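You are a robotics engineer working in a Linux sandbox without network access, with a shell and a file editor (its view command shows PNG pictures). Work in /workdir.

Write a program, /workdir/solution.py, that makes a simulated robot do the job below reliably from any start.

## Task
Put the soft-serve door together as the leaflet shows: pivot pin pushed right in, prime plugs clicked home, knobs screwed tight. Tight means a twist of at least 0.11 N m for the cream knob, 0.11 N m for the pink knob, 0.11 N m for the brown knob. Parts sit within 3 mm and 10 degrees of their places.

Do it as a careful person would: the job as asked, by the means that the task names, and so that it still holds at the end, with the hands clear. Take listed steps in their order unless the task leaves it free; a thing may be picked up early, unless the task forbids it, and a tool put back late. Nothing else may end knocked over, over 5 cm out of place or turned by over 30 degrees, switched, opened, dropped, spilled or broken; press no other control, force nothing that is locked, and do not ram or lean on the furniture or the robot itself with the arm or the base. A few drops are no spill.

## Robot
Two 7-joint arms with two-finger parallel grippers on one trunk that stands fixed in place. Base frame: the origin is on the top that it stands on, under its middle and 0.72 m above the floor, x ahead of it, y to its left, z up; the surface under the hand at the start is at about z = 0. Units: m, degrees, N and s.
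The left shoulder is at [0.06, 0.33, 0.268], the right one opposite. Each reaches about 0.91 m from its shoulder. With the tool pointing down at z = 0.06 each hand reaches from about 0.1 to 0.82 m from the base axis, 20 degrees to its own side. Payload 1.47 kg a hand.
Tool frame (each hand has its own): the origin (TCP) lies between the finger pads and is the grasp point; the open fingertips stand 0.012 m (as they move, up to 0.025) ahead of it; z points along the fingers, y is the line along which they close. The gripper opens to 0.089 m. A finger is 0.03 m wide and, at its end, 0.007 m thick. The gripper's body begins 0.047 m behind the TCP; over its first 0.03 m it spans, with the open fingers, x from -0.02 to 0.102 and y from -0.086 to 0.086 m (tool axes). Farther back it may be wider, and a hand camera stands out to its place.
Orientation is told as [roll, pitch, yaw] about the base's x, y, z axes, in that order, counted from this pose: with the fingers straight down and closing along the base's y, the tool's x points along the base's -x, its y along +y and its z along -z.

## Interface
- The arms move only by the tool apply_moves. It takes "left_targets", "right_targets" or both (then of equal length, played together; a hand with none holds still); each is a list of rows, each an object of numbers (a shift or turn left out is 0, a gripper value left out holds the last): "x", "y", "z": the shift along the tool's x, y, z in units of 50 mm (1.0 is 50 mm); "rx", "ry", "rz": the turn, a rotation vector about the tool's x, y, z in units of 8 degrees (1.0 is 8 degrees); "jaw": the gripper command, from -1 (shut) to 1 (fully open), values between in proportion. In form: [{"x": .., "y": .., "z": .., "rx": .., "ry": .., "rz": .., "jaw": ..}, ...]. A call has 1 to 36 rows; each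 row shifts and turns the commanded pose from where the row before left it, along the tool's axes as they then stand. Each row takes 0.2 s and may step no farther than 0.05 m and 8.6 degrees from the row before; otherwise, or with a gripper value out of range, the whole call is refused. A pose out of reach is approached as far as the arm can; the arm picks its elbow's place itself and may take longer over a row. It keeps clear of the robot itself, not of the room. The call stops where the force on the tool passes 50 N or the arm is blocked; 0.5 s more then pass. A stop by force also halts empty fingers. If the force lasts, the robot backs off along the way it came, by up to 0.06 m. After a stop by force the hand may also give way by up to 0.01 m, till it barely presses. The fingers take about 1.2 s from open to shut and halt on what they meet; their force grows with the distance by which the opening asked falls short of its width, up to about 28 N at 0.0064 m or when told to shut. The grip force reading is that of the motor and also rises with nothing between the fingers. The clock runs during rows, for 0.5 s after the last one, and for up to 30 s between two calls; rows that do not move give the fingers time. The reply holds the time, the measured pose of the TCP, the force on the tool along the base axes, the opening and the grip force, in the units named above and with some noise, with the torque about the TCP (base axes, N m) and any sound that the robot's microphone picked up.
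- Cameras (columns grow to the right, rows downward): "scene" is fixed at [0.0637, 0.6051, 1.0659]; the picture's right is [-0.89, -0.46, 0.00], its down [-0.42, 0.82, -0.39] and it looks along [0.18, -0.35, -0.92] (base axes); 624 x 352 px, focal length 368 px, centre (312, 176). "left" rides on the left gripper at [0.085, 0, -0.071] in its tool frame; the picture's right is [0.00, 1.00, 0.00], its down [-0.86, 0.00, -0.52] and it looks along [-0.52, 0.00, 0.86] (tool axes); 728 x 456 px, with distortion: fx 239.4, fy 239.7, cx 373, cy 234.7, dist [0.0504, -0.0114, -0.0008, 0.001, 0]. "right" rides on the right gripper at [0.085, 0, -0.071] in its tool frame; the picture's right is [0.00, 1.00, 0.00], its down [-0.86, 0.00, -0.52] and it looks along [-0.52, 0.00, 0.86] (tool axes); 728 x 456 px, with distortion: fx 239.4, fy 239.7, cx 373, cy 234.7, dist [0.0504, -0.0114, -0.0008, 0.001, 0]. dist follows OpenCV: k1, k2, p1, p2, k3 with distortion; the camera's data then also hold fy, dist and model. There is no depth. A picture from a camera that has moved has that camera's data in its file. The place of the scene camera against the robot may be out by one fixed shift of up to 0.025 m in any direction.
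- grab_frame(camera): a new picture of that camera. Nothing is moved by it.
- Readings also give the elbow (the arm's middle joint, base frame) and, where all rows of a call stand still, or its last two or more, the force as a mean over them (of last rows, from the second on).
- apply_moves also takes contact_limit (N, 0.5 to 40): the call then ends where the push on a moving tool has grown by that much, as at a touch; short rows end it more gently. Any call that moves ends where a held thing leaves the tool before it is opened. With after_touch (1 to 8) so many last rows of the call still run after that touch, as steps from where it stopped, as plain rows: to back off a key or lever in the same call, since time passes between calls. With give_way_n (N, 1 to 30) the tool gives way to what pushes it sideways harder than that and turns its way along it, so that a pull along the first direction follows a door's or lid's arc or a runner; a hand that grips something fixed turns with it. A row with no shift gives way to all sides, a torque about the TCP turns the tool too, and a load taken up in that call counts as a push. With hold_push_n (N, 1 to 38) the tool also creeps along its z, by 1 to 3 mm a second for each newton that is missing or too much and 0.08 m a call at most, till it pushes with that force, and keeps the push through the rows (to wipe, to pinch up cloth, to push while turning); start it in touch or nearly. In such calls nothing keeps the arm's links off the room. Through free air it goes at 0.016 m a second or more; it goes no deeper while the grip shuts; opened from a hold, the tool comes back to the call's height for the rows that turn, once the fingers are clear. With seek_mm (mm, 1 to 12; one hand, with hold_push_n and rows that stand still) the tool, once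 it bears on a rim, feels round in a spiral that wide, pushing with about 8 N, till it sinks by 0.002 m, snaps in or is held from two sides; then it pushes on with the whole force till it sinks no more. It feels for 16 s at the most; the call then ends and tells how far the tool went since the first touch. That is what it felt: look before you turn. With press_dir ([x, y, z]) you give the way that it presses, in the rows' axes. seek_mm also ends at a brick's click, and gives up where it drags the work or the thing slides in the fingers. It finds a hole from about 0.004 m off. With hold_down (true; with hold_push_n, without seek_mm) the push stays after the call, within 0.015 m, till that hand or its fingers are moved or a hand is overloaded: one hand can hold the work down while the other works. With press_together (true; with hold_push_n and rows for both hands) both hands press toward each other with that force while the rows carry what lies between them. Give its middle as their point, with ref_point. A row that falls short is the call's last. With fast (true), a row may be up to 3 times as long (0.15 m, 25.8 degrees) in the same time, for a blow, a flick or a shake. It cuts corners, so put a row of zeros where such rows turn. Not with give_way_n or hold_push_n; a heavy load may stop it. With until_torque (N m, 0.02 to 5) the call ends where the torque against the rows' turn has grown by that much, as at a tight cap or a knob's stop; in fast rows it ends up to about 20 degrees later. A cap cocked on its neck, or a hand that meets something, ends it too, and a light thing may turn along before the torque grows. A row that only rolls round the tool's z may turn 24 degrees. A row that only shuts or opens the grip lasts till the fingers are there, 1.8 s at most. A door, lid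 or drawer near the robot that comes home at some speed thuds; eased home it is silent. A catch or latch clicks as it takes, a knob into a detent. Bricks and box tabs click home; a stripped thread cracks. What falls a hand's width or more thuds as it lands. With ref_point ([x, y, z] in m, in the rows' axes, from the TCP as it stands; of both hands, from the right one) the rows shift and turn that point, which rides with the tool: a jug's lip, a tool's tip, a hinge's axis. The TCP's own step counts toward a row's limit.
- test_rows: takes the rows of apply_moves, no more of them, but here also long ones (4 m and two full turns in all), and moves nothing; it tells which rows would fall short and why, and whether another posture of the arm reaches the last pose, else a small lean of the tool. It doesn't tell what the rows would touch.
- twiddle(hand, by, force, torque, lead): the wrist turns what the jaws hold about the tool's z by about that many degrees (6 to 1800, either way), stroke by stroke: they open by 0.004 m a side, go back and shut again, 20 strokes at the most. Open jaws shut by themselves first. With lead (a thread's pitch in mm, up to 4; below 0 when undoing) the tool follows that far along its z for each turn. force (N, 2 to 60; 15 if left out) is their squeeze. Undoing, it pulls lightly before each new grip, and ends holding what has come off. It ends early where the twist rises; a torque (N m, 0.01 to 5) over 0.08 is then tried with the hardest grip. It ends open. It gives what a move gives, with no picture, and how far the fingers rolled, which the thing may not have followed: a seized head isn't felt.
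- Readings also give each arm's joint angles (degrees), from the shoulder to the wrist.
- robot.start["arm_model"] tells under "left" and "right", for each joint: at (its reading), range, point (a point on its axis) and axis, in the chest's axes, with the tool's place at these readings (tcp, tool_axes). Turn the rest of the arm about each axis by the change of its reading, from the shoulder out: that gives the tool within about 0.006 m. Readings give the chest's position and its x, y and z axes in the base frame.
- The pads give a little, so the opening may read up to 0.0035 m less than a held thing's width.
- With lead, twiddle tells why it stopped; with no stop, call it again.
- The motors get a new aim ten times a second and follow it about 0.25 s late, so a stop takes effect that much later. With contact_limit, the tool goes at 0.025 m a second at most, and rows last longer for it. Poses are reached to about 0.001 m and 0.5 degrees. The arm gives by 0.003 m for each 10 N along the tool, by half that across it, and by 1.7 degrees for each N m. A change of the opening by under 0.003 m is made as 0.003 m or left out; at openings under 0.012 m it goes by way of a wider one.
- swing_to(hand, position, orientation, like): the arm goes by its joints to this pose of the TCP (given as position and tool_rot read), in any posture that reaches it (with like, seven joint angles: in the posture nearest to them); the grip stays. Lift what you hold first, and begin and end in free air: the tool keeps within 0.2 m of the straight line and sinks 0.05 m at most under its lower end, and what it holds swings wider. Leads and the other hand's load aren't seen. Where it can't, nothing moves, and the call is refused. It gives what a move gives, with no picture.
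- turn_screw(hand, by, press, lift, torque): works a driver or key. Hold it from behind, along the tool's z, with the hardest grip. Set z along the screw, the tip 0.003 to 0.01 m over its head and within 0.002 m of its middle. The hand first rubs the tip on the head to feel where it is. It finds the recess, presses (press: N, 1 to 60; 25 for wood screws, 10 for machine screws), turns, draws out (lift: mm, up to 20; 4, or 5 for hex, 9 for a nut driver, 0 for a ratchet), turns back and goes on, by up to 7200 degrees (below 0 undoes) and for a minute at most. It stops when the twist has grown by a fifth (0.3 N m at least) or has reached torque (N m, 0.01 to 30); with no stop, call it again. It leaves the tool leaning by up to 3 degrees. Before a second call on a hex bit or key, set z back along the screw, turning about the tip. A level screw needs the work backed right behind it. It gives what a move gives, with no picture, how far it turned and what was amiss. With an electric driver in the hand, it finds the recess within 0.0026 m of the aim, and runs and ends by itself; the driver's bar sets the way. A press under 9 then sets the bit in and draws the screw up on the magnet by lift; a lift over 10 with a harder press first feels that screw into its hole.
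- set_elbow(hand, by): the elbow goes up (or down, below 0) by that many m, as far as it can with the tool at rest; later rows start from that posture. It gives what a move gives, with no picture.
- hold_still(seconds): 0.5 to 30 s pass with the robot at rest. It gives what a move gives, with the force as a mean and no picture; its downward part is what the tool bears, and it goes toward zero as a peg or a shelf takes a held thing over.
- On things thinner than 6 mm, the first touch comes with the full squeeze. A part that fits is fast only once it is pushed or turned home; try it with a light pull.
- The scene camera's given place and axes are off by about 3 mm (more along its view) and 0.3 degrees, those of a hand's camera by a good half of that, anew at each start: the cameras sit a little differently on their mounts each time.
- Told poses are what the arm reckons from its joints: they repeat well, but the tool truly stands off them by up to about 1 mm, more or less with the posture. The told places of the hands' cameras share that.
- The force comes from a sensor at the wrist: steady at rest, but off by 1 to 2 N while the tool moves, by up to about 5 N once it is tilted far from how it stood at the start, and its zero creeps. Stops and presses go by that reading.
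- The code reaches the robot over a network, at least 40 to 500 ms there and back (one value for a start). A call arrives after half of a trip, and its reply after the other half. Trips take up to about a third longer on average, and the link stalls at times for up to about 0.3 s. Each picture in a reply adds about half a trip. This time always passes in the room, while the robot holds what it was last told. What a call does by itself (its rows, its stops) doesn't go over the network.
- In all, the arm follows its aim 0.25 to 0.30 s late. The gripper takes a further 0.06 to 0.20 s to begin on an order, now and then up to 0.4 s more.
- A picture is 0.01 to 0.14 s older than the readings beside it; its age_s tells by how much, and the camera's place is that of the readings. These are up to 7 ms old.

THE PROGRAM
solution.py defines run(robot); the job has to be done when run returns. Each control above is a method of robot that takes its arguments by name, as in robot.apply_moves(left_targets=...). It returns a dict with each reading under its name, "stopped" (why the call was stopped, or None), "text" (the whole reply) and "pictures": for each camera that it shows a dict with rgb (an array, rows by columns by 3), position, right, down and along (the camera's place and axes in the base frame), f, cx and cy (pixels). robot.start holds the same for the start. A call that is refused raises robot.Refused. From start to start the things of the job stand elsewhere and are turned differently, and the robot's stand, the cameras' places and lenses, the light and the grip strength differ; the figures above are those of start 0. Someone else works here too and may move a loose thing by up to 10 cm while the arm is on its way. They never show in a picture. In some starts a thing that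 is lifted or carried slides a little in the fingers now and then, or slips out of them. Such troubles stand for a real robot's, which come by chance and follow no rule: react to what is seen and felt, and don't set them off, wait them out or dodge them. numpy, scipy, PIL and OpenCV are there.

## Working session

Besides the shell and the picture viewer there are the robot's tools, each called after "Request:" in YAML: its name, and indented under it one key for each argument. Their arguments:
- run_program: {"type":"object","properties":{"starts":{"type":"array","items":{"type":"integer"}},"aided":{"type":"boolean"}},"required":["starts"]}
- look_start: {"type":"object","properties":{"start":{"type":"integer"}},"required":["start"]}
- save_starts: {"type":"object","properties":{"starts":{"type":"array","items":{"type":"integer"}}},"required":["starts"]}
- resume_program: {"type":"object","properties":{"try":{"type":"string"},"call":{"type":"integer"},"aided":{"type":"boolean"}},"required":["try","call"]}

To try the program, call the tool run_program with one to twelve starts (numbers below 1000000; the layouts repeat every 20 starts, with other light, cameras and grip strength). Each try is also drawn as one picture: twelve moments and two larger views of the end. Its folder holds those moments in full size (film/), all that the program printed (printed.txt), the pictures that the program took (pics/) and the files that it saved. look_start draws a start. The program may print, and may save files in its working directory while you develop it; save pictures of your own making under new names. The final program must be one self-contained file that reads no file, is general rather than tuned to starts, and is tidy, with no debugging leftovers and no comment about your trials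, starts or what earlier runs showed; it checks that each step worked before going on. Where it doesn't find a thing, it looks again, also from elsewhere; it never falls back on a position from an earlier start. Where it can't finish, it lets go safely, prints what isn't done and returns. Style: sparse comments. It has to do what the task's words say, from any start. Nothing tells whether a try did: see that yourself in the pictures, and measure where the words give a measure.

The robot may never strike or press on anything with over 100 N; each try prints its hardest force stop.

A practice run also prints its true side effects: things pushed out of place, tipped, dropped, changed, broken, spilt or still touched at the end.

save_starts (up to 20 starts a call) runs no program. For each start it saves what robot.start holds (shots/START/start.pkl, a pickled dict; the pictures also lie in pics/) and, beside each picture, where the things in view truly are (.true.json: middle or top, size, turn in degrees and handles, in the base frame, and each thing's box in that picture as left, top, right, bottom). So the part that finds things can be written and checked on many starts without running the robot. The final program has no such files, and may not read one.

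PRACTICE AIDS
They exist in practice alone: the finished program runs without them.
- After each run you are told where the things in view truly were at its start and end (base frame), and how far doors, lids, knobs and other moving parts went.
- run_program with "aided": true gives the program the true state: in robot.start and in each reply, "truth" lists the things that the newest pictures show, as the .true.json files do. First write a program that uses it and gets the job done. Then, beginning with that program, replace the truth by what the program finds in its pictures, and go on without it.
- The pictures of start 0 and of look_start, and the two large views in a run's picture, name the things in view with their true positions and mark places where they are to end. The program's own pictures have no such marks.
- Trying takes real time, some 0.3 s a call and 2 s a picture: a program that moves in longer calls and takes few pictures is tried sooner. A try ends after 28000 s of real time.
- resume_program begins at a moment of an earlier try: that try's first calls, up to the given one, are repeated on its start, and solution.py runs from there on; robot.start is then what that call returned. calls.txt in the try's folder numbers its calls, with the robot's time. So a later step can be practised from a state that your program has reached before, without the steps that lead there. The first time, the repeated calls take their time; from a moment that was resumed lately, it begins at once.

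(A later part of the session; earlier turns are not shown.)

```bash
cd /workdir && ls dev tmp runs && cat dev/vision.py
```

```text
dev:
e1.py
e2.py
e3.py
e4.py
e5.py
e6.py
kin.py
lib0.py
vision.py

runs:
002_start14
003_start0
004_start0
005_start0
006_start0
007_start0
007_start1
007_start11
007_start12
007_start14
007_start19
007_start2
007_start5
007_start9
008_start0

tmp:
a.png
b.png
cam.py
door.pkl
door.py
door2.pkl
door2.py
fing.pkl
fing.py
off.py
racks.py
sc0.png
sc1.png
t.py
t2.py
tab.py
v.py
MM = 0.001
X, Y, Z = np.eye(3)


def pose(p=(0, 0, 0), turn=(0, 0, 0)):
    """A 4 x 4 pose from a place (m) and a rotation vector (degrees)."""
    T = np.eye(4)
    T[:3, :3] = Rotation.from_rotvec(np.radians(turn)).as_matrix()
    T[:3, 3] = p
    return T


def at(x=0.0, y=0.0, z=0.0, yaw=0.0):
    """A level pose from millimetres and degrees."""
    return pose(np.array([x, y, z]) * MM, (0, 0, yaw))


def nudge(v):
    """A small pose change: three shifts (mm) and three turns (degrees)."""
    return pose(np.asarray(v[:3]) * MM, v[3:])


def inv(T):
    out = np.eye(4)
    out[:3, :3] = T[:3, :3].T
    out[:3, 3] = -T[:3, :3].T @ T[:3, 3]
    return out


def carry(T, points):
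    return np.asarray(points) @ T[:3, :3].T + T[:3, 3]


def apart(A, B):
    """B as seen from A: shifts in mm, turns in degrees."""
    D = inv(A) @ B
    return np.r_[D[:3, 3] / MM, np.degrees(Rotation.from_matrix(D[:3, :3]).as_rotvec())]


def heading(T):
    return np.degrees(np.arctan2(T[1, 0], T[0, 0]))


MOUNT = at(85, 0, -71) @ pose(turn=(0, -31.2, 0)) @ at(yaw=90)


class Shape:
    """Edges to match in pictures, and the solids that hide edges. Given in mm."""

    def __init__(self, spacing=3.0):
        self.spacing = spacing
        self.marks = np.zeros((0, 6))
        self.flanks = np.zeros((0, 5))
        self.boxes = []
        self.drums = []

    def line(self, a, b):
        a, b = np.array(a, float), np.array(b, float)
        n = max(1, int(np.linalg.norm(b - a) / self.spacing))
        points = a + np.outer((np.arange(n) + 1) / (n + 1), b - a)
        self.marks = np.r_[self.marks, np.c_[points, np.tile((b - a) / np.linalg.norm(b - a), (n, 1))]]
        return self

    def loop(self, *corners):
        for a, b in zip(corners, corners[1:] + corners[:1]):
            self.line(a, b)
        return self

    def frame(self, x0, x1, y0, y1, z):
        return self.loop((x0, y0, z), (x1, y0, z), (x1, y1, z), (x0, y1, z))

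    def ring(self, centre, r, u=X, v=Y):
        a = np.linspace(0, 2 * np.pi, max(16, 4 * int(2 * r / self.spacing)), endpoint=False)[:, None]
        self.marks = np.r_[self.marks, np.c_[centre + r * (np.cos(a) * u + np.sin(a) * v), np.cos(a) * v - np.sin(a) * u]]
        return self

    def solid(self, x0, x1, y0, y1, z0, z1):
        self.boxes.append(np.sort([[x0, y0, z0], [x1, y1, z1]], axis=0))
        return self

    def box(self, x0, x1, y0, y1, z0, z1, foot=False):
        for x in (x0, x1):
            for y in (y0, y1):
                self.line((x, y, z0), (x, y, z1))
        for z in (z0, z1) if foot else (z1,):
            self.frame(x0, x1, y0, y1, z)
        return self.solid(x0, x1, y0, y1, z0, z1)

    def lathe(self, *profile, x=0.0, y=0.0):
        """A body of revolution about z, from (radius, height) pairs going upward."""
        for (r0, z0), (r1, z1) in zip(profile, profile[1:]):
            if z1 > z0:
                n = max(1, int(1.5 * np.hypot(r1 - r0, z1 - z0) / self.spacing))
                t = (np.arange(n) + 0.5) / n
                rows = [(x, y, r0 + s * (r1 - r0), z0 + s * (z1 - z0), (r1 - r0) / (z1 - z0)) for s in t]
                self.flanks = np.r_[self.flanks, rows]
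                self.drums.append((x, y, min(r0, r1), z0, z1))
        return self

    def edges(self, eye):
        """Edge points and tangents (m) for an eye in the shape's frame, and which of them can show."""
        x, y, r, z, k = self.flanks.T
        ex, ey, ez = eye / MM
        c = (r + k * (ez - z)) / np.hypot(ex - x, ey - y)
        out, real = [self.marks], [np.ones(len(self.marks), bool)]
        for side in (-1, 1):
            a = np.arctan2(ey - y, ex - x) + side * np.arccos(np.clip(c, -1, 1))
            out.append(np.c_[x + r * np.cos(a), y + r * np.sin(a), z, k * np.cos(a), k * np.sin(a), np.ones(len(z))])
            real.append(np.abs(c) < 0.98)
        out = np.vstack(out)
        return out[:, :3] * MM, out[:, 3:], np.concatenate(real)

    def hides(self, eye, points, grow=-0.25):
        """Which points lie behind this shape's solids, made larger by grow (mm)."""
        o = eye / MM
        d = points / MM - o
        d[np.abs(d) < 1e-9] = 1e-9
        hidden = np.zeros(len(points), bool)
        for lo, hi in self.boxes:
            a, b = (lo - grow - o) / d, (hi + grow - o) / d
            near, far = np.minimum(a, b).max(1), np.maximum(a, b).min(1)
            hidden |= (near < far) & (near < 1) & (far > 0)
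        dd = d[:, 0] ** 2 + d[:, 1] ** 2
        for x, y, r, z0, z1 in self.drums:
            mid = -(d[:, :2] @ (o[:2] - (x, y))) / dd
            gap = mid ** 2 - (np.sum((o[:2] - (x, y)) ** 2) - (r + grow) ** 2) / dd
            half = np.sqrt(np.maximum(gap, 0))
            a, b = (z0 - grow - o[2]) / d[:, 2], (z1 + grow - o[2]) / d[:, 2]
            near, far = np.maximum(mid - half, np.minimum(a, b)), np.minimum(mid + half, np.maximum(a, b))
            hidden |= (gap > 0) & (near < far) & (near < 1) & (far > 0)
        return hidden


class View:
    """One picture of a hand camera, with the hand's state when it was taken."""

    def __init__(self, pic, tcp, opening):
        self.rgb = cv2.GaussianBlur(pic['rgb'].astype(np.float32) / 255, (0, 0), 0.6)
        self.opening = opening
        u, _, vt = np.linalg.svd(np.c_[pic['right'], pic['down'], pic['along']])
        self.tool = pose(tcp)
        self.tool[:3, :3] = u @ vt @ MOUNT[:3, :3].T
        self.eye = self.tool @ MOUNT
        self.focal = np.array([pic['f'], pic.get('fy', pic['f'])])
        self.centre = np.array([pic['cx'], pic['cy']])
        self.dist = np.array(pic.get('dist', np.zeros(5)), float)

    def pixels(self, local):
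        """Pixels of points given in the camera's frame."""
        k1, k2, p1, p2, k3 = self.dist
        x, y = np.clip(local[..., :2] / np.maximum(local[..., 2:], 1e-3), -1.9, 1.9).T
        r2 = x * x + y * y
        s = 1 + r2 * (k1 + r2 * (k2 + r2 * k3))
        bent = np.array([x * s + 2 * p1 * x * y + p2 * (r2 + 2 * x * x), y * s + p1 * (r2 + 2 * y * y) + 2 * p2 * x * y])
        return bent.T * self.focal + self.centre

    def project(self, points):
        return self.pixels(carry(inv(self.eye), points))

    def inside(self, uv, margin=6):
        h, w = self.rgb.shape[:2]
        return (uv[..., 0] > margin) & (uv[..., 0] < w - margin) & (uv[..., 1] > margin) & (uv[..., 1] < h - margin)

    def sample(self, uv, image=None):
        image = self.rgb if image is None else image
        flat = uv.reshape(-1, 2).astype(np.float32)
        pad = np.r_[flat, np.zeros((-len(flat) % 512, 2), np.float32)].reshape(-1, 512, 2)
        out = cv2.remap(image, pad, None, cv2.INTER_LINEAR, borderMode=cv2.BORDER_REPLICATE)
        return out.reshape((-1,) + image.shape[2:])[:len(flat)].reshape(uv.shape[:-1] + image.shape[2:])

    def contrast(self, uv, normal, offsets):
        """Edge strength across each point's normal, at each offset (px)."""
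        tangent = normal[:, ::-1] * (1, -1)
        s = np.r_[offsets[0] - 0.5, offsets, offsets[-1] + 0.5]
        grid = uv[:, None, None] + s[:, None, None] * normal[:, None, None] + np.array([[-1.5], [0], [1.5]]) * tangent[:, None, None]
        colour = self.sample(grid).mean(2)
        step = colour[:, 2:] - colour[:, :-2]
        grey = step.mean(2)
        tint = np.linalg.norm(step - grey[..., None], axis=2)
        return np.hypot(grey, 1.5 * tint) / (colour[:, 1:-1].mean(2) + 0.25)
```

```bash
cd /workdir && cat dev/lib0.py dev/kin.py dev/e6.py; cat tmp/v.py
```

```text
import numpy as np, cv2, pickle
from scipy.spatial.transform import Rotation as Rot
DOWN = np.diag([-1.0, 1.0, -1.0])
def rpy(r, p, y):
    return Rot.from_euler('xyz', [r, p, y], degrees=True).as_matrix() @ DOWN
def to_rpy(R):
    return Rot.from_matrix(R @ DOWN).as_euler('xyz', degrees=True)
def rows_between(p0, R0, p1, R1, step=0.045, turn=8.0, n=None):
    rv = Rot.from_matrix(R0.T @ R1).as_rotvec()
    n = n or max(1, int(np.ceil(np.linalg.norm(p1 - p0) / step)), int(np.ceil(np.degrees(np.linalg.norm(rv)) / turn)))
    out = []; R = R0
    for i in range(n):
        d = R.T @ (p1 - p0) / n / 0.05
        w = np.degrees(rv) / n / 8
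        out.append(dict(x=float(d[0]), y=float(d[1]), z=float(d[2]), rx=float(w[0]), ry=float(w[1]), rz=float(w[2])))
        R = R @ Rot.from_rotvec(rv / n).as_matrix()
    return out
class Arm:
    def __init__(s, robot, side):
        s.robot = robot; s.side = side; s.last = robot.start
    @property
    def p(s): return np.array(s.last[s.side + '_position'])
    @property
    def R(s): return rpy(*s.last[s.side + '_tool_rot'])
    def rows(s, rows, **kw):
        for i in range(0, len(rows), 36):
            s.last = s.robot.apply_moves(**{s.side + '_targets': rows[i:i + 36]}, **kw)
        return s.last
    def go(s, p, R=None, **kw):
        R = s.R if R is None else R
        r = s.rows(rows_between(s.p, s.R, np.array(p, float), R), **kw)
        print('go', np.round(p, 4), np.round(to_rpy(R), 1), '->', r[s.side + '_position'], r[s.side + '_tool_rot'], r[s.side + '_joint angles'], r['stopped'], r['clock'])
        return r
    def look(s):
        return s.robot.grab_frame(camera=s.side)
import builtins
_log = open('log.txt', 'w')
def print(*a, **k):
    builtins.print(*a, file=_log, **k); _log.flush()
class Kin:
    def __init__(s, robot, side):
        m = robot.start['arm_model'][side]
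        s.q0 = np.array(m['at']); s.lim = np.array(m['range'])
        c = np.array(robot.start['chest position'])
        s.pt = np.array(m['point']) + c; s.ax = np.array(m['axis'])
        s.ax /= np.linalg.norm(s.ax, axis=1)[:, None]
        s.tcp = np.array(m['tcp']) + c; s.R0 = np.array(m['tool_axes']).T
        s.base = s.pt[0, :2]
    def fk(s, q):
        R = np.eye(3); t = np.zeros(3); P = []; A = []
        for p, a, d in zip(s.pt, s.ax, np.radians(np.array(q) - s.q0)):
            P.append(R @ p + t); A.append(R @ a)
            r = Rot.from_rotvec(a * d).as_matrix()
            t = t + R @ (p - r @ p); R = R @ r
        return R @ s.tcp + t, R @ s.R0, np.array(P), np.array(A)
    def ik(s, p, R, q):
        q = np.array(q, float); free = [0, 1, 3, 4, 5, 6]
        for _ in range(80):
            p1, R1, P, A = s.fk(q)
            e = np.r_[p - p1, 0.3 * Rot.from_matrix(R @ R1.T).as_rotvec()]
            if np.linalg.norm(e) < 1e-4: break
            J = np.vstack([np.cross(A, p1 - P).T, 0.3 * A.T])[:, free]
            d = np.degrees(np.linalg.solve(J.T @ J + 1e-4 * np.eye(6), J.T @ e))
            q[free] += d * min(1, 15 / np.abs(d).max())
        q[6] = (q[6] + 180) % 360 - 180
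        return q, np.linalg.norm(e)
    def plan(s, p, R, j3=0):
        az = np.degrees(np.arctan2(p[1] - s.base[1], p[0] - s.base[0]))
        q = np.array([az * s.ax[0, 2], -10, j3, 110, 0, 80, 0.0])
        R1 = s.fk(q)[1]
        q[6] = np.degrees(Rot.from_matrix(R @ R1.T).as_rotvec() @ s.fk(q)[3][6])
        return s.ik(np.array(p, float), R, q)
def swing(a, k, p, R, j3=0):
    q, e = k.plan(p, R, j3)
    try:
        r = a.robot.swing_to(hand=a.side, position=[float(v) for v in p], orientation=[float(v) for v in to_rpy(R)], like=[float(v) for v in q])
    except a.robot.Refused as ex:
        print('REFUSED', np.round(p, 3), np.round(to_rpy(R)), np.round(q), ex); return None
    a.last = r
    print('swing', np.round(p, 4), np.round(to_rpy(R), 1), np.round(q), '->', r[a.side + '_position'], r[a.side + '_tool_rot'], r[a.side + '_joint angles'], r['stopped'], r['clock'])
    return r
def test(a, pts):
    rows = []; p0, R0 = a.p, a.R
    for p, R in pts:
        rows += rows_between(p0, R0, np.array(p, float), R, n=1); p0, R0 = np.array(p, float), R
    t = a.robot.test_rows(**{a.side + '_targets': rows})
    print('test', np.round(pts[-1][0], 3), np.round(to_rpy(pts[-1][1])), t['text'])
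def cam_pose(target, yaw, tilt, dist):
    # tool pose such that the camera's axis, leaning `tilt` from straight down, meets target at dist
    R = Rot.from_euler('z', yaw, degrees=True).as_matrix() @ rpy(0, 31.2 - tilt, 0)
    along = R @ np.array([-0.518, 0, 0.855])
    cam = np.array(target) - dist * along
    return cam - R @ np.array([0.085, 0, -0.071]), R
def run(robot):
    a = Arm(robot, 'left'); k = Kin(robot, 'left')
    b = Arm(robot, 'right'); kb = Kin(robot, 'right')
    swing(b, kb, [0.35, -0.2, 0.3], rpy(0, 0, 90))
    swing(a, k, [0.236, 0.25, 0.30], rpy(0, 0, 180))
    R = rpy(0, 0, 180); cmd = np.array([0.236, 0.25, 0.30])
    def step(d, n=1, w=(0, 0, 0), **kw):
        nonlocal cmd
        d = np.array(d) / 1000; cmd = cmd + d; l = R.T @ d / 0.05 / n
        r = a.rows([dict(x=l[0], y=l[1], z=l[2], rx=w[0] / 8, ry=w[1] / 8, rz=w[2] / 8)] * n, **kw)
        print('step', d * 1000, w, 'err', np.round((a.p - cmd) * 1000, 1), r['left_tool_rot'], r['left_force'], r['left_moment'], r['clock'])
    step([0, 0, 0]); step([0, 0, -30], 2); step([0, 0, 0]); step([0, 0, -10]); step([0, 0, -10])
    for d in ([.3, 0, 0], [.3, 0, 0], [-.3, 0, 0], [-.3, 0, 0], [0, .3, 0], [0, .3, 0], [0, -.3, 0], [0, -.3, 0], [0, 0, -10], [0, 0, -10], [0, 0, -20]): step(d)
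    step([0, 0, -20], 2, contact_limit=3); step([0, 0, 0]); step([0, 0, 40], 2); step([0, 50, 0], 2); step([0, 0, -40], 2); step([0, 0, -10], 2)
    step([0, 0, 0], 1, (0.3, 0, 0)); step([0, 0, 0], 1, (-0.3, 0, 0)); step([0, 0, 0], 1, (0, 0.3, 0)); step([0, 0, 0], 1, (0, -0.3, 0))
    # lift parts and show them to the other camera
    def jaw(w): return float(np.clip(w / 0.0444 - 1, -1, 1))
    def show(a, k, b, kb, name, p, yaw, wopen, lift, spot, eyeyaw):
        swing(a, k, [a.p[0], a.p[1], 0.28], a.R)
        swing(a, k, [p[0], p[1], 0.28], rpy(0, 0, yaw))
        a.rows([dict(jaw=jaw(wopen))]); a.go([p[0], p[1], p[2] + 0.04], rpy(0, 0, yaw)); a.go([p[0], p[1], p[2] + 0.02], rpy(0, 0, yaw)); a.look()
        a.go(p, rpy(0, 0, yaw), contact_limit=5)
        r = a.rows([dict(jaw=-1 if name != 'seal' else jaw(0.031))]); print(name, 'grip', r[a.side + '_opening'], r[a.side + '_grip_force'], r[a.side + '_force'])
        a.look(); g = a.p; Rg = a.R
        a.go(g + [0, 0, lift]); a.go([g[0], g[1], 0.28])
        swing(a, k, spot, rpy(0, 0, eyeyaw + 90)); r = a.look(); print(name, a.last[a.side + '_opening'], r['truth'])
        pe, Re = cam_pose(np.array(spot) - [0, 0, 0.01], eyeyaw, 80, 0.19)
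        swing(b, kb, pe, Re); b.look()
        a.go(spot, rpy(0, 0, eyeyaw + 180)); b.look(); a.look()
        swing(a, k, [g[0], g[1], 0.28], Rg); a.go(g + [0, 0, lift], Rg); a.go(g + [0, 0, lift - 0.005], Rg); a.go(g + [0, 0, 0.001], Rg, contact_limit=5)
        a.rows([dict(jaw=jaw(wopen))]); a.go(a.p + [0, 0, 0.08])
    def rack(X, Y, yaw, x, y, z):
        c, s = np.cos(np.radians(yaw)), np.sin(np.radians(yaw))
        return np.array([X + c * x - s * y, Y + s * x + c * y, z]) / 1000
    spot = [0.33, 0.08, 0.30]
    V = (136.9, 530.3, 21); L = (186.2, -29.2, -21)
    show(a, k, b, kb, 'seal', rack(326, 513.4, -1, 0, 0, 40), 179, 0.045, 0.02, spot, 90)
    show(a, k, b, kb, 'liner', rack(*V, 55, 0, 108), 201, 0.048, 0.045, spot, 90)
    show(a, k, b, kb, 'valve', rack(*V, 0, 55, 100), 201, 0.040, 0.045, spot, 90)
    show(a, k, b, kb, 'plug', rack(*V, -50, 28, 70), 201, 0.034, 0.03, spot, 90)
    show(a, k, b, kb, 'lever', rack(*L, 0, 0, 76), 159, 0.03, 0.02, spot, 90)
    show(a, k, b, kb, 'knob', rack(*L, 70, 0, 62), 159, 0.04, 0.02, spot, 90)
import sys,cv2,numpy as np
# usage: v.py out scale [rot] file[:x0,y0,x1,y1] ...   cols via env
import os
out=sys.argv[1]; s=float(sys.argv[2]); cols=int(os.environ.get('C',1)); rot=int(os.environ.get('R',0))
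ims=[]
for a in sys.argv[3:]:
    f,_,b=a.partition(':'); im=cv2.imread(f)
    if b: x0,y0,x1,y1=map(int,b.split(',')); im=im[y0:y1,x0:x1]
    if rot: im=im[::-1,::-1]
    im=cv2.resize(im,None,fx=s,fy=s,interpolation=cv2.INTER_CUBIC if s>1 else cv2.INTER_AREA)
    if len(sys.argv)>4: cv2.putText(im,os.path.basename(f)[:-4],(3,14),0,0.45,(0,255,255),1)
    ims.append(im)
h=max(i.shape[0] for i in ims); w=max(i.shape[1] for i in ims)
ims=[cv2.copyMakeBorder(i,0,h-i.shape[0],0,w-i.shape[1],0) for i in ims]
while len(ims)%cols: ims.append(ims[0]*0)
cv2.imwrite(out,np.vstack([np.hstack(ims[i:i+cols]) for i in range(0,len(ims),cols)]))
```

```bash
cd /workdir && P=runs/008_start0/pics; C=2 python3 tmp/v.py tmp/a.png 1 $P/042_left.png $P/045_left.png $P/051_left.png $P/053_right.png $P/056_right.png $P/057_left.png; cat tmp/off.py tmp/fing.py; cat runs/008_start0/log.txt | cut -c1-260 | sed -n 25,60p
```

```text
# offline helpers: shape fitting with free parameters
import numpy as np, cv2, pickle, json, glob, re
from scipy.spatial.transform import Rotation
exec(open('/workdir/dev/vision.py').read())
np.set_printoptions(precision=2,suppress=True,linewidth=170)
def recview(r):
    v=View(r['pic'],r['position'],r['opening']); v.raw=r['pic']['rgb']; v.side=r['side']; return v
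def fileview(path,opening=0.0888):
    d=json.load(open(path+'.json')); d['rgb']=cv2.imread(path+'.png')[...,::-1]
    v=View(d,(0,0,0),opening); v.tool[:3,3]=np.array(d['position'])-v.tool[:3,:3]@MOUNT[:3,3]; v.eye=v.tool@MOUNT
    v.raw=d['rgb']; v.side='left' if 'left' in path else 'right'; v.name=path; return v
def tip(w): return 12+np.sqrt(55**2-(w/2-8.9)**2)-42.04
def hand_block(w):
    w=w*1000; t=tip(w); s=Shape()
    for g in (-1,1):
        s.solid(-16,16,g*(w/2-1),g*(w/2+9),t-45,t+1); s.solid(-14,14,g*(w/2),g*(w/2+14),t-60,t-17); s.solid(-20,20,g*(w/2-8),g*90,-75,t-43)
    s.solid(-30,30,-90,90,-90,-49)
    return s
def build(terms):
    # terms: (view, eye, [(shape,T,match)])
    out=[]
    for v,eye,bodies in terms:
        for i,(sh,T,m) in enumerate(bodies):
            if not m: continue
            L=inv(eye)@T; P,t,ok=sh.edges(inv(L)[:3,3]); out.append((v,eye,bodies,T,L,P,t,ok))
    return out
def freefit(model,p,free,reach=(6,4,3,2,2,1.5),prior=None,minc=0.03,quiet=False):
    p={k:v+(np.random.uniform(.02,.05) if k in free else 0) for k,v in p.items()}; p0=dict(p)
    for R in reach:
        base=build(model(p)); sel=[]; res=[]; wt=[]; N=[]; U=[]
        for v,eye,bodies,T,L,P,t,ok in base:
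            uv=v.pixels(carry(L,P)); ok=ok&v.inside(uv)&(carry(L,P)[:,2]>0.03)
            W=carry(T,P)
            for sh,T2,m in bodies:
                Ti=inv(T2); ok&=~sh.hides(carry(Ti,eye[:3,3]),carry(Ti,W))
            d=v.pixels(carry(L,P+t*1e-4))-uv; n=d[:,::-1]*(1,-1); ok&=np.linalg.norm(n,axis=1)>0.03; n/=np.linalg.norm(n,axis=1)[:,None]+1e-12
            i=np.nonzero(ok)[0]; sel.append(i); N.append(n[i]); U.append(uv[i])
            if not len(i): continue
            s=np.arange(-R-.5,R+.51,0.5); g=v.contrast(uv[i],n[i],s)
            pk=(g[:,1:-1]>=g[:,:-2])&(g[:,1:-1]>g[:,2:])
            sc=np.where(pk,np.sqrt(g[:,1:-1])*np.exp(-s[1:-1]**2/(2*(R*0.6)**2)),0); k=sc.argmax(1)+1; j=np.arange(len(i))
            a,b,c=g[j,k-1],g[j,k],g[j,k+1]; r=s[k]+0.25*(a-c)/np.minimum(a-2*b+c,-1e-9)*(sc.max(1)>0)
            res.append(r); wt.append(np.clip((b-minc)/0.08,0,1)*(sc.max(1)>0))
        r=np.concatenate(res); w=np.concatenate(wt); J=[]
        for k in free:
            q=dict(p); q[k]+=0.01
            b2=build(model(q))
            try: J.append(np.concatenate([((b[0].pixels(carry(b[4],b[5][i]))-u)*n).sum(1) if len(b[5])==len(b0[5]) else 1/0 for b,b0,i,n,u in zip(b2,base,sel,N,U)])/0.01)
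            except ZeroDivisionError:
                q[k]-=0.02; b2=build(model(q)); J.append(-np.concatenate([((b[0].pixels(carry(b[4],b[5][i]))-u)*n).sum(1) for b,i,n,u in zip(b2,sel,N,U)])/0.01)
        J=np.array(J).T; dx=np.zeros(len(free))
        pr=np.array([1/(prior or {}).get(k,3.0)**2 for k in free]); off=np.array([p[k]-p0[k] for k in free])
        for _ in range(8):
            e=r-J@dx; ww=w/(1+(e/(0.25*R))**2)*1.0
            H=J.T@(J*ww[:,None])+np.diag(pr); dx=np.linalg.solve(H,J.T@(ww*r)-pr*off)
        for k,d in zip(free,dx): p[k]+=d
    e=r-J@dx; sd=np.sqrt(np.diag(np.linalg.inv(H)))
    if not quiet:
        print('n',len(r),'used',round(w.sum()),'mad',round(np.median(np.abs(e[w>0.5])),3))
        print(' '.join(f'{k}={p[k]:.2f}'+(f'(±{s:.1f})' if s>0.15 else '') for k,s in zip(free,sd)))
    return p
def draw(terms,idx,scale=2,crop=None,gamma=1):
    ims=[]
    for k in idx:
        v,eye,bodies=terms[k]; im=cv2.resize(np.ascontiguousarray((255*(v.raw[...,::-1]/255)**gamma).astype('uint8')),None,fx=scale,fy=scale,interpolation=cv2.INTER_CUBIC); pts=[]
        for _,_,_,T,L,P,t,ok in build([terms[k]]):
            uv=v.pixels(carry(L,P)); ok=ok&v.inside(uv); W=carry(T,P)
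            for sh,T2,m in bodies:
                Ti=inv(T2); ok&=~sh.hides(carry(Ti,eye[:3,3]),carry(Ti,W))
            pts+=list(uv[ok])
        for u in pts: cv2.circle(im,tuple(np.round(((u+0.5)*scale-0.5)*16).astype(int)),14,(255,0,255),-1,cv2.LINE_AA,4)
        if crop is not None:
            w,h=crop; c=((np.min(pts,0)+np.max(pts,0))/2*scale).astype(int)
            x=int(np.clip(c[0]-w//2,0,im.shape[1]-w)); y=int(np.clip(c[1]-h//2,0,im.shape[0]-h)); im=im[y:y+h,x:x+w]
        ims.append(im[::-1,::-1])
    return ims
def sheet(ims,cols,path='/workdir/tmp/a.png'):
    ims=list(ims)
    while len(ims)%cols: ims.append(ims[0]*0)
    cv2.imwrite(path,np.vstack([np.hstack(ims[i:i+cols]) for i in range(0,len(ims),cols)]))
def calof(p,pre): return nudge([p[pre+k] for k in 'xyzabc'])
exec(open('tmp/off.py').read())
def door():
    s=Shape(4); s.frame(-21.4,21.7,-120,120,125).solid(-21.4,21.7,-120,120,65,125)
    for y in (-55,0,55): s.ring((0,y,125),17.6)
    for q in (-1,1):
        s.ring((2,q*102,124.6),5.05).box(-46.3,-21.3,q*8.8,q*46.2,138,158.3).box(-46.3,-21.3,q*63.8,q*78,138,158.3)
        s.box(35.7,49.8,q*24,q*86,119,134).frame(40.9,44.5,q*29.6,q*80.2,134)
    return s.solid(-46,-22.3,-78,78,112,138).solid(22,32,-130,130,20,117)
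D=door()
def fingers(w,g):
    w=w*1000; t=tip(w); s=Shape(2)
    for q in (-1,1):
        a=q*(w/2+g.i); b=q*(w/2+g.o)
        s.line((g.x,b,t+g.t-2),(g.x,b,t-16)).line((g.x,q*(w/2+2.5),t+g.t),(g.x,q*(w/2+6),t+g.t))
        if w>15: s.line((-g.x2,a,t-3),(-g.x2,a,t-32)).line((-12,a,t+g.t2),(12,a,t+g.t2))
        s.line((g.x3,q*(w/2+g.o3),t-24),(g.x3,q*(w/2+g.o3),t-36))
    return s
S=(0,1,2,5,9,11,12,14,19); VV={}
p=dict(i=0,o=7.3,x=15,x2=15,t=0,t2=0,x3=12,o3=12); prior={}
for s in S:
    d=pickle.load(open(f'runs/007_start{s}/rec.pkl','rb')); VV[s]=[recview(d['rec'][k]) for k in ('door180','door120','door-120','jaw0','jaw-0.6','jaw-1')]
    # coarse y
    v=VV[s][0]; best=None
    for y in (np.arange(230,270,1.5) if v.side=='left' else np.arange(-270,-130,1.5)):
      for x in (234,236,238,240):
        L=inv(v.eye)@at(x,y); P,t,ok=D.edges(inv(L)[:3,3]); ok&=~D.hides(inv(L)[:3,3],P); uv=v.pixels(carry(L,P[ok])); n=(v.pixels(carry(L,P[ok]+t[ok]*1e-4))-uv)[:,::-1]*(1,-1); n/=np.linalg.norm(n,axis=1)[:,None]
        sc=np.minimum(v.contrast(uv,n,np.arange(-1,1.1,.5)).max(1),.15).mean()
        if best is None or sc>best[0]: best=(sc,x,y)
    p.update({f'{s}X':best[1],f'{s}Y':best[2],f'{s}Z':0,f'{s}W':0}); prior[f'{s}Z']=.7
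    for k in 'xyzabc': p[f'{s}{k}']=0; prior[f'{s}{k}']=1.7 if k in 'xyz' else .17
def mk(s,fing=True):
    def model(p):
        g=type('o',(),p)
        return [t for j,v in enumerate(VV[s]) for t in ([(v,v.eye@calof(p,str(s)),[(D,at(*[p[f'{s}{k}'] for k in 'XYZW']),1),(hand_block(v.opening),v.tool,0)])] if j<3 else [])+([(v,v.eye@calof(p,str(s)),[(fingers(v.opening,g),v.tool,1)])] if fing else [])]
    return model
F=['i','o','x','x2','t','t2','x3','o3']; out=[]
for s in S:
    p=freefit(mk(s,False),p,[f'{s}{k}' for k in 'XYZWxyzabc'],prior=prior,reach=(8,5,3,2,1.5))
    q=freefit(mk(s),p,['i','o','t','t2','x2','o3'],reach=(5,3,2),quiet=True); out.append([q[k] for k in F])
print(F); print(np.array(out)); print(np.mean(out,0))
pickle.dump(p,open('tmp/fing.pkl','wb'))
T=mk(19)(q); sheet(draw(T,[1,6,7,8],3,(900,400),0.6),2)
step [0. 0. 0.] (0.3, 0, 0) err [ 0.2 -0.3 -0.2] [-0.1, 0.1, 179.9] [0.3, -0.4, 0.1] [0.07, 0.04, 0.0] 35.2
step [0. 0. 0.] (-0.3, 0, 0) err [ 0.2 -0.3 -0.3] [-0.1, 0.1, 179.9] [0.2, -0.2, 0.2] [0.04, 0.02, 0.0] 36.3
step [0. 0. 0.] (0, 0.3, 0) err [ 0.2 -0.3 -0.3] [-0.1, 0.1, 179.9] [0.3, -0.2, 0.1] [0.03, 0.04, 0.0] 37.4
step [0. 0. 0.] (0, -0.3, 0) err [ 0.2 -0.3 -0.3] [-0.1, 0.1, 179.9] [0.1, -0.4, 0.3] [0.06, 0.01, 0.0] 38.4
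swing [0.2362 0.2997 0.28  ] [-1.000e-01  1.000e-01  1.799e+02] [ 10. -64.   0. 153.  -0.  91.  10.] -> [0.236, 0.3, 0.2801] [0.0, 0.1, 179.9] [9.5, -63.7, 0.1, 153.0, 0.1, 90.6, 9.4] None 39.8
swing [0.326  0.5134 0.28  ] [  0.   0. 179.] [-35. -31.   0. 137.   0.  74. -36.] -> [0.3262, 0.5142, 0.2796] [0.3, -0.1, 179.0] [-33.2, -30.2, -1.3, 136.3, -0.5, 74.1, -35.1] None 41.7
go [0.326  0.5134 0.08  ] [  0.   0. 179.] -> [0.3253, 0.5131, 0.08] [0.2, -0.2, 179.0] [-31.8, -12.1, -2.9, 157.6, -1.0, 34.8, -34.8] None 45.4
go [0.326  0.5134 0.06  ] [  0.   0. 179.] -> [0.3266, 0.5132, 0.0598] [0.0, 0.1, 179.0] [-31.6, -8.2, -3.1, 158.5, -0.8, 29.7, -34.9] None 46.5
go [0.326  0.5134 0.04  ] [  0.   0. 179.] -> [0.3259, 0.5133, 0.04] [0.0, 0.1, 179.1] [-31.4, -4.2, -3.3, 159.1, -0.5, 25.0, -35.2] None 48.6
seal grip 0.03 0.1 [0.2, -0.2, 0.4]
go [0.3258 0.5133 0.0601] [0.00e+00 1.00e-01 1.79e+02] -> [0.3256, 0.5129, 0.0599] [-0.1, 0.1, 179.0] [-31.5, -8.5, -3.3, 158.8, -0.9, 29.6, -34.9] None 51.9
go [0.3258 0.5133 0.28  ] [-1.00e-01  1.00e-01  1.79e+02] -> [0.3261, 0.5136, 0.2803] [-0.1, 0.2, 179.1] [-32.3, -30.6, -1.8, 136.6, -1.0, 73.7, -34.6] None 53.9
swing [0.33 0.08 0.3 ] [  0.   0. 180.] [ 43. -22.   0. 126.   0.  75.  43.] -> [0.3294, 0.0795, 0.2998] [-0.2, 0.0, -179.8] [43.1, -21.5, -0.1, 126.4, -0.2, 75.2, 43.3] None 56.6
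seal 0.0296 [{'name': 'spout seal', 'centre': [0.327, 0.568, 0.021], 'size': [0.034, 0.034, 0.004], 'yaw': -91.0, 'tilt': 0, 'foot_top_z': [0.019, 0.023]}, {'name': 'spout liner', 'centre': [0.169, 0.601, 0.052], 'size': [0.034, 0.034, 0.09], 'yaw': -69.0, 'ti
swing [0.33   0.0024 0.3401] [ -0.  -48.8  90. ] [ 36. -31.   0. 142.  53.  50.  97.] -> [0.3302, 0.0027, 0.3406] [0.1, -48.5, 90.2] [34.9, -31.1, 0.7, 141.8, 53.1, 50.4, 96.8] None 59.2
go [0.33 0.08 0.3 ] [  0.   0. -90.] -> [0.3313, 0.0809, 0.3001] [-0.1, -0.2, -90.1] [28.9, -22.0, 11.3, 126.4, 4.6, 75.3, 128.2] None 63.0
swing [0.3258 0.5133 0.28  ] [0.00e+00 1.00e-01 1.79e+02] [-35. -31.   0. 137.   0.  74. -36.] -> [0.3252, 0.5135, 0.2799] [0.1, 0.2, 179.0] [-33.1, -30.7, -1.4, 136.7, -0.6, 73.9, -35.1] None 68.4
go [0.3258 0.5133 0.0601] [0.00e+00 1.00e-01 1.79e+02] -> [0.3265, 0.5134, 0.0603] [0.1, 0.0, 179.0] [-31.5, -8.3, -3.3, 158.3, -0.7, 30.0, -35.2] None 70.2
go [0.3258 0.5133 0.0551] [0.00e+00 1.00e-01 1.79e+02] -> [0.3254, 0.513, 0.0545] [0.1, 0.1, 179.0] [-31.5, -7.4, -3.3, 158.9, -0.6, 28.4, -35.2] None 71.3
go [0.3258 0.5133 0.0411] [0.00e+00 1.00e-01 1.79e+02] -> [0.3257, 0.5136, 0.0478] [0.0, 0.1, 179.0] [-31.4, -5.8, -3.4, 158.9, -0.5, 26.8, -35.4] stopped in row 1 (left hand): the force on the tool changed by as much as was asked; the commanded pose now lies 
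go [0.3257 0.5135 0.1277] [  0.    0.2 179. ] -> [0.3254, 0.5134, 0.1271] [-0.1, 0.3, 178.9] [-31.3, -20.2, -3.4, 155.2, -1.6, 44.7, -34.5] None 75.7
swing [0.3254 0.5134 0.28  ] [-1.000e-01  3.000e-01  1.789e+02] [-35. -31.   0. 137.   0.  74. -36.] -> [0.3258, 0.5135, 0.2798] [-0.1, 0.3, 179.0] [-33.0, -30.8, -1.3, 136.8, -0.6, 73.7, -35.0] None 77.3
swing [0.1882 0.55   0.28  ] [   0.    0. -159.] [-60. -46.   0. 146.   0.  80. -39.] -> [0.1876, 0.5505, 0.2799] [-0.1, 0.2, -158.8] [-57.5, -45.7, -1.8, 145.8, -1.2, 79.7, -37.4] None 78.8
go [0.1882 0.55   0.148 ] [   0.    0. -159.] -> [0.1883, 0.5497, 0.1481] [0.1, -0.3, -159.0] [-57.7, -39.5, -2.0, 164.3, -1.7, 55.5, -37.2] None 81.8
go [0.1882 0.55   0.128 ] [   0.    0. -159.] -> [0.1891, 0.5489, 0.1283] [0.0, 0.3, -159.0] [-57.5, -37.5, -2.4, 166.9, -1.7, 50.4, -37.3] None 82.9
go [0.1882 0.55   0.108 ] [   0.    0. -159.] -> [0.1873, 0.5501, 0.108] [0.1, -0.2, -158.9] [-57.6, -33.7, -2.7, 168.4, -2.2, 45.5, -37.2] None 85.2
liner grip 0.0336 27.6 [-0.1, -0.3, 0.3]
go [0.1873 0.5501 0.1531] [   0.    -0.2 -158.9] -> [0.1872, 0.55, 0.1531] [0.1, -0.2, -158.9] [-57.2, -40.3, -2.8, 163.9, -2.3, 56.5, -37.0] None 88.5
go [0.1873 0.5501 0.28  ] [ 1.000e-01 -2.000e-01 -1.589e+02] -> [0.1872, 0.5501, 0.2795] [0.1, -0.3, -158.9] [-57.5, -45.4, -1.7, 145.6, -1.4, 80.0, -37.4] None 90.0
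swing [0.33 0.08 0.3 ] [  0.   0. 180.] [ 43. -22.   0. 126.   0.  75.  43.] -> [0.3299, 0.0799, 0.3001] [0.0, -0.1, -179.8] [42.9, -21.5, -0.1, 126.4, 0.0, 75.2, 43.0] None 93.1
liner 0.0336 [{'name': 'spout seal', 'centre': [0.328, 0.569, 0.021], 'size': [0.034, 0.034, 0.004], 'yaw': -91.0, 'tilt': 0, 'foot_top_z': [0.019, 0.023]}, {'name': 'spout liner', 'centre': [0.169, 0.601, 0.052], 'size': [0.034, 0.034, 0.09], 'yaw': -69.0, 't
swing [0.33   0.0024 0.3401] [ -0.  -48.8  90. ] [ 36. -31.   0. 142.  53.  50.  97.] -> [0.3301, 0.0026, 0.3406] [0.0, -48.6, 90.2] [35.0, -31.1, 0.7, 141.9, 53.2, 50.3, 96.8] None 94.8
go [0.33 0.08 0.3 ] [  0.   0. -90.] -> [0.3302, 0.0803, 0.3] [0.1, -0.3, -90.1] [28.7, -22.3, 11.7, 126.6, 4.7, 75.1, 128.2] None 98.5
swing [0.1873 0.5501 0.28  ] [   0.    -0.2 -158.9] [-60. -45.   0. 146.  -0.  80. -39.] -> [0.1872, 0.5502, 0.2803] [0.0, -0.1, -158.6] [-57.5, -45.5, -1.7, 145.6, -1.3, 80.0, -37.1] None 103.8
go [0.1873 0.5501 0.1531] [   0.    -0.2 -158.9] -> [0.1875, 0.5499, 0.1534] [0.0, 0.0, -159.0] [-57.7, -40.4, -2.3, 164.0, -1.7, 56.4, -37.5] None 105.2
go [0.1873 0.5501 0.1481] [   0.    -0.2 -158.9] -> [0.1868, 0.5507, 0.1478] [0.1, -0.5, -159.0] [-57.8, -39.2, -2.2, 164.2, -2.0, 55.5, -37.4] None 106.2
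```

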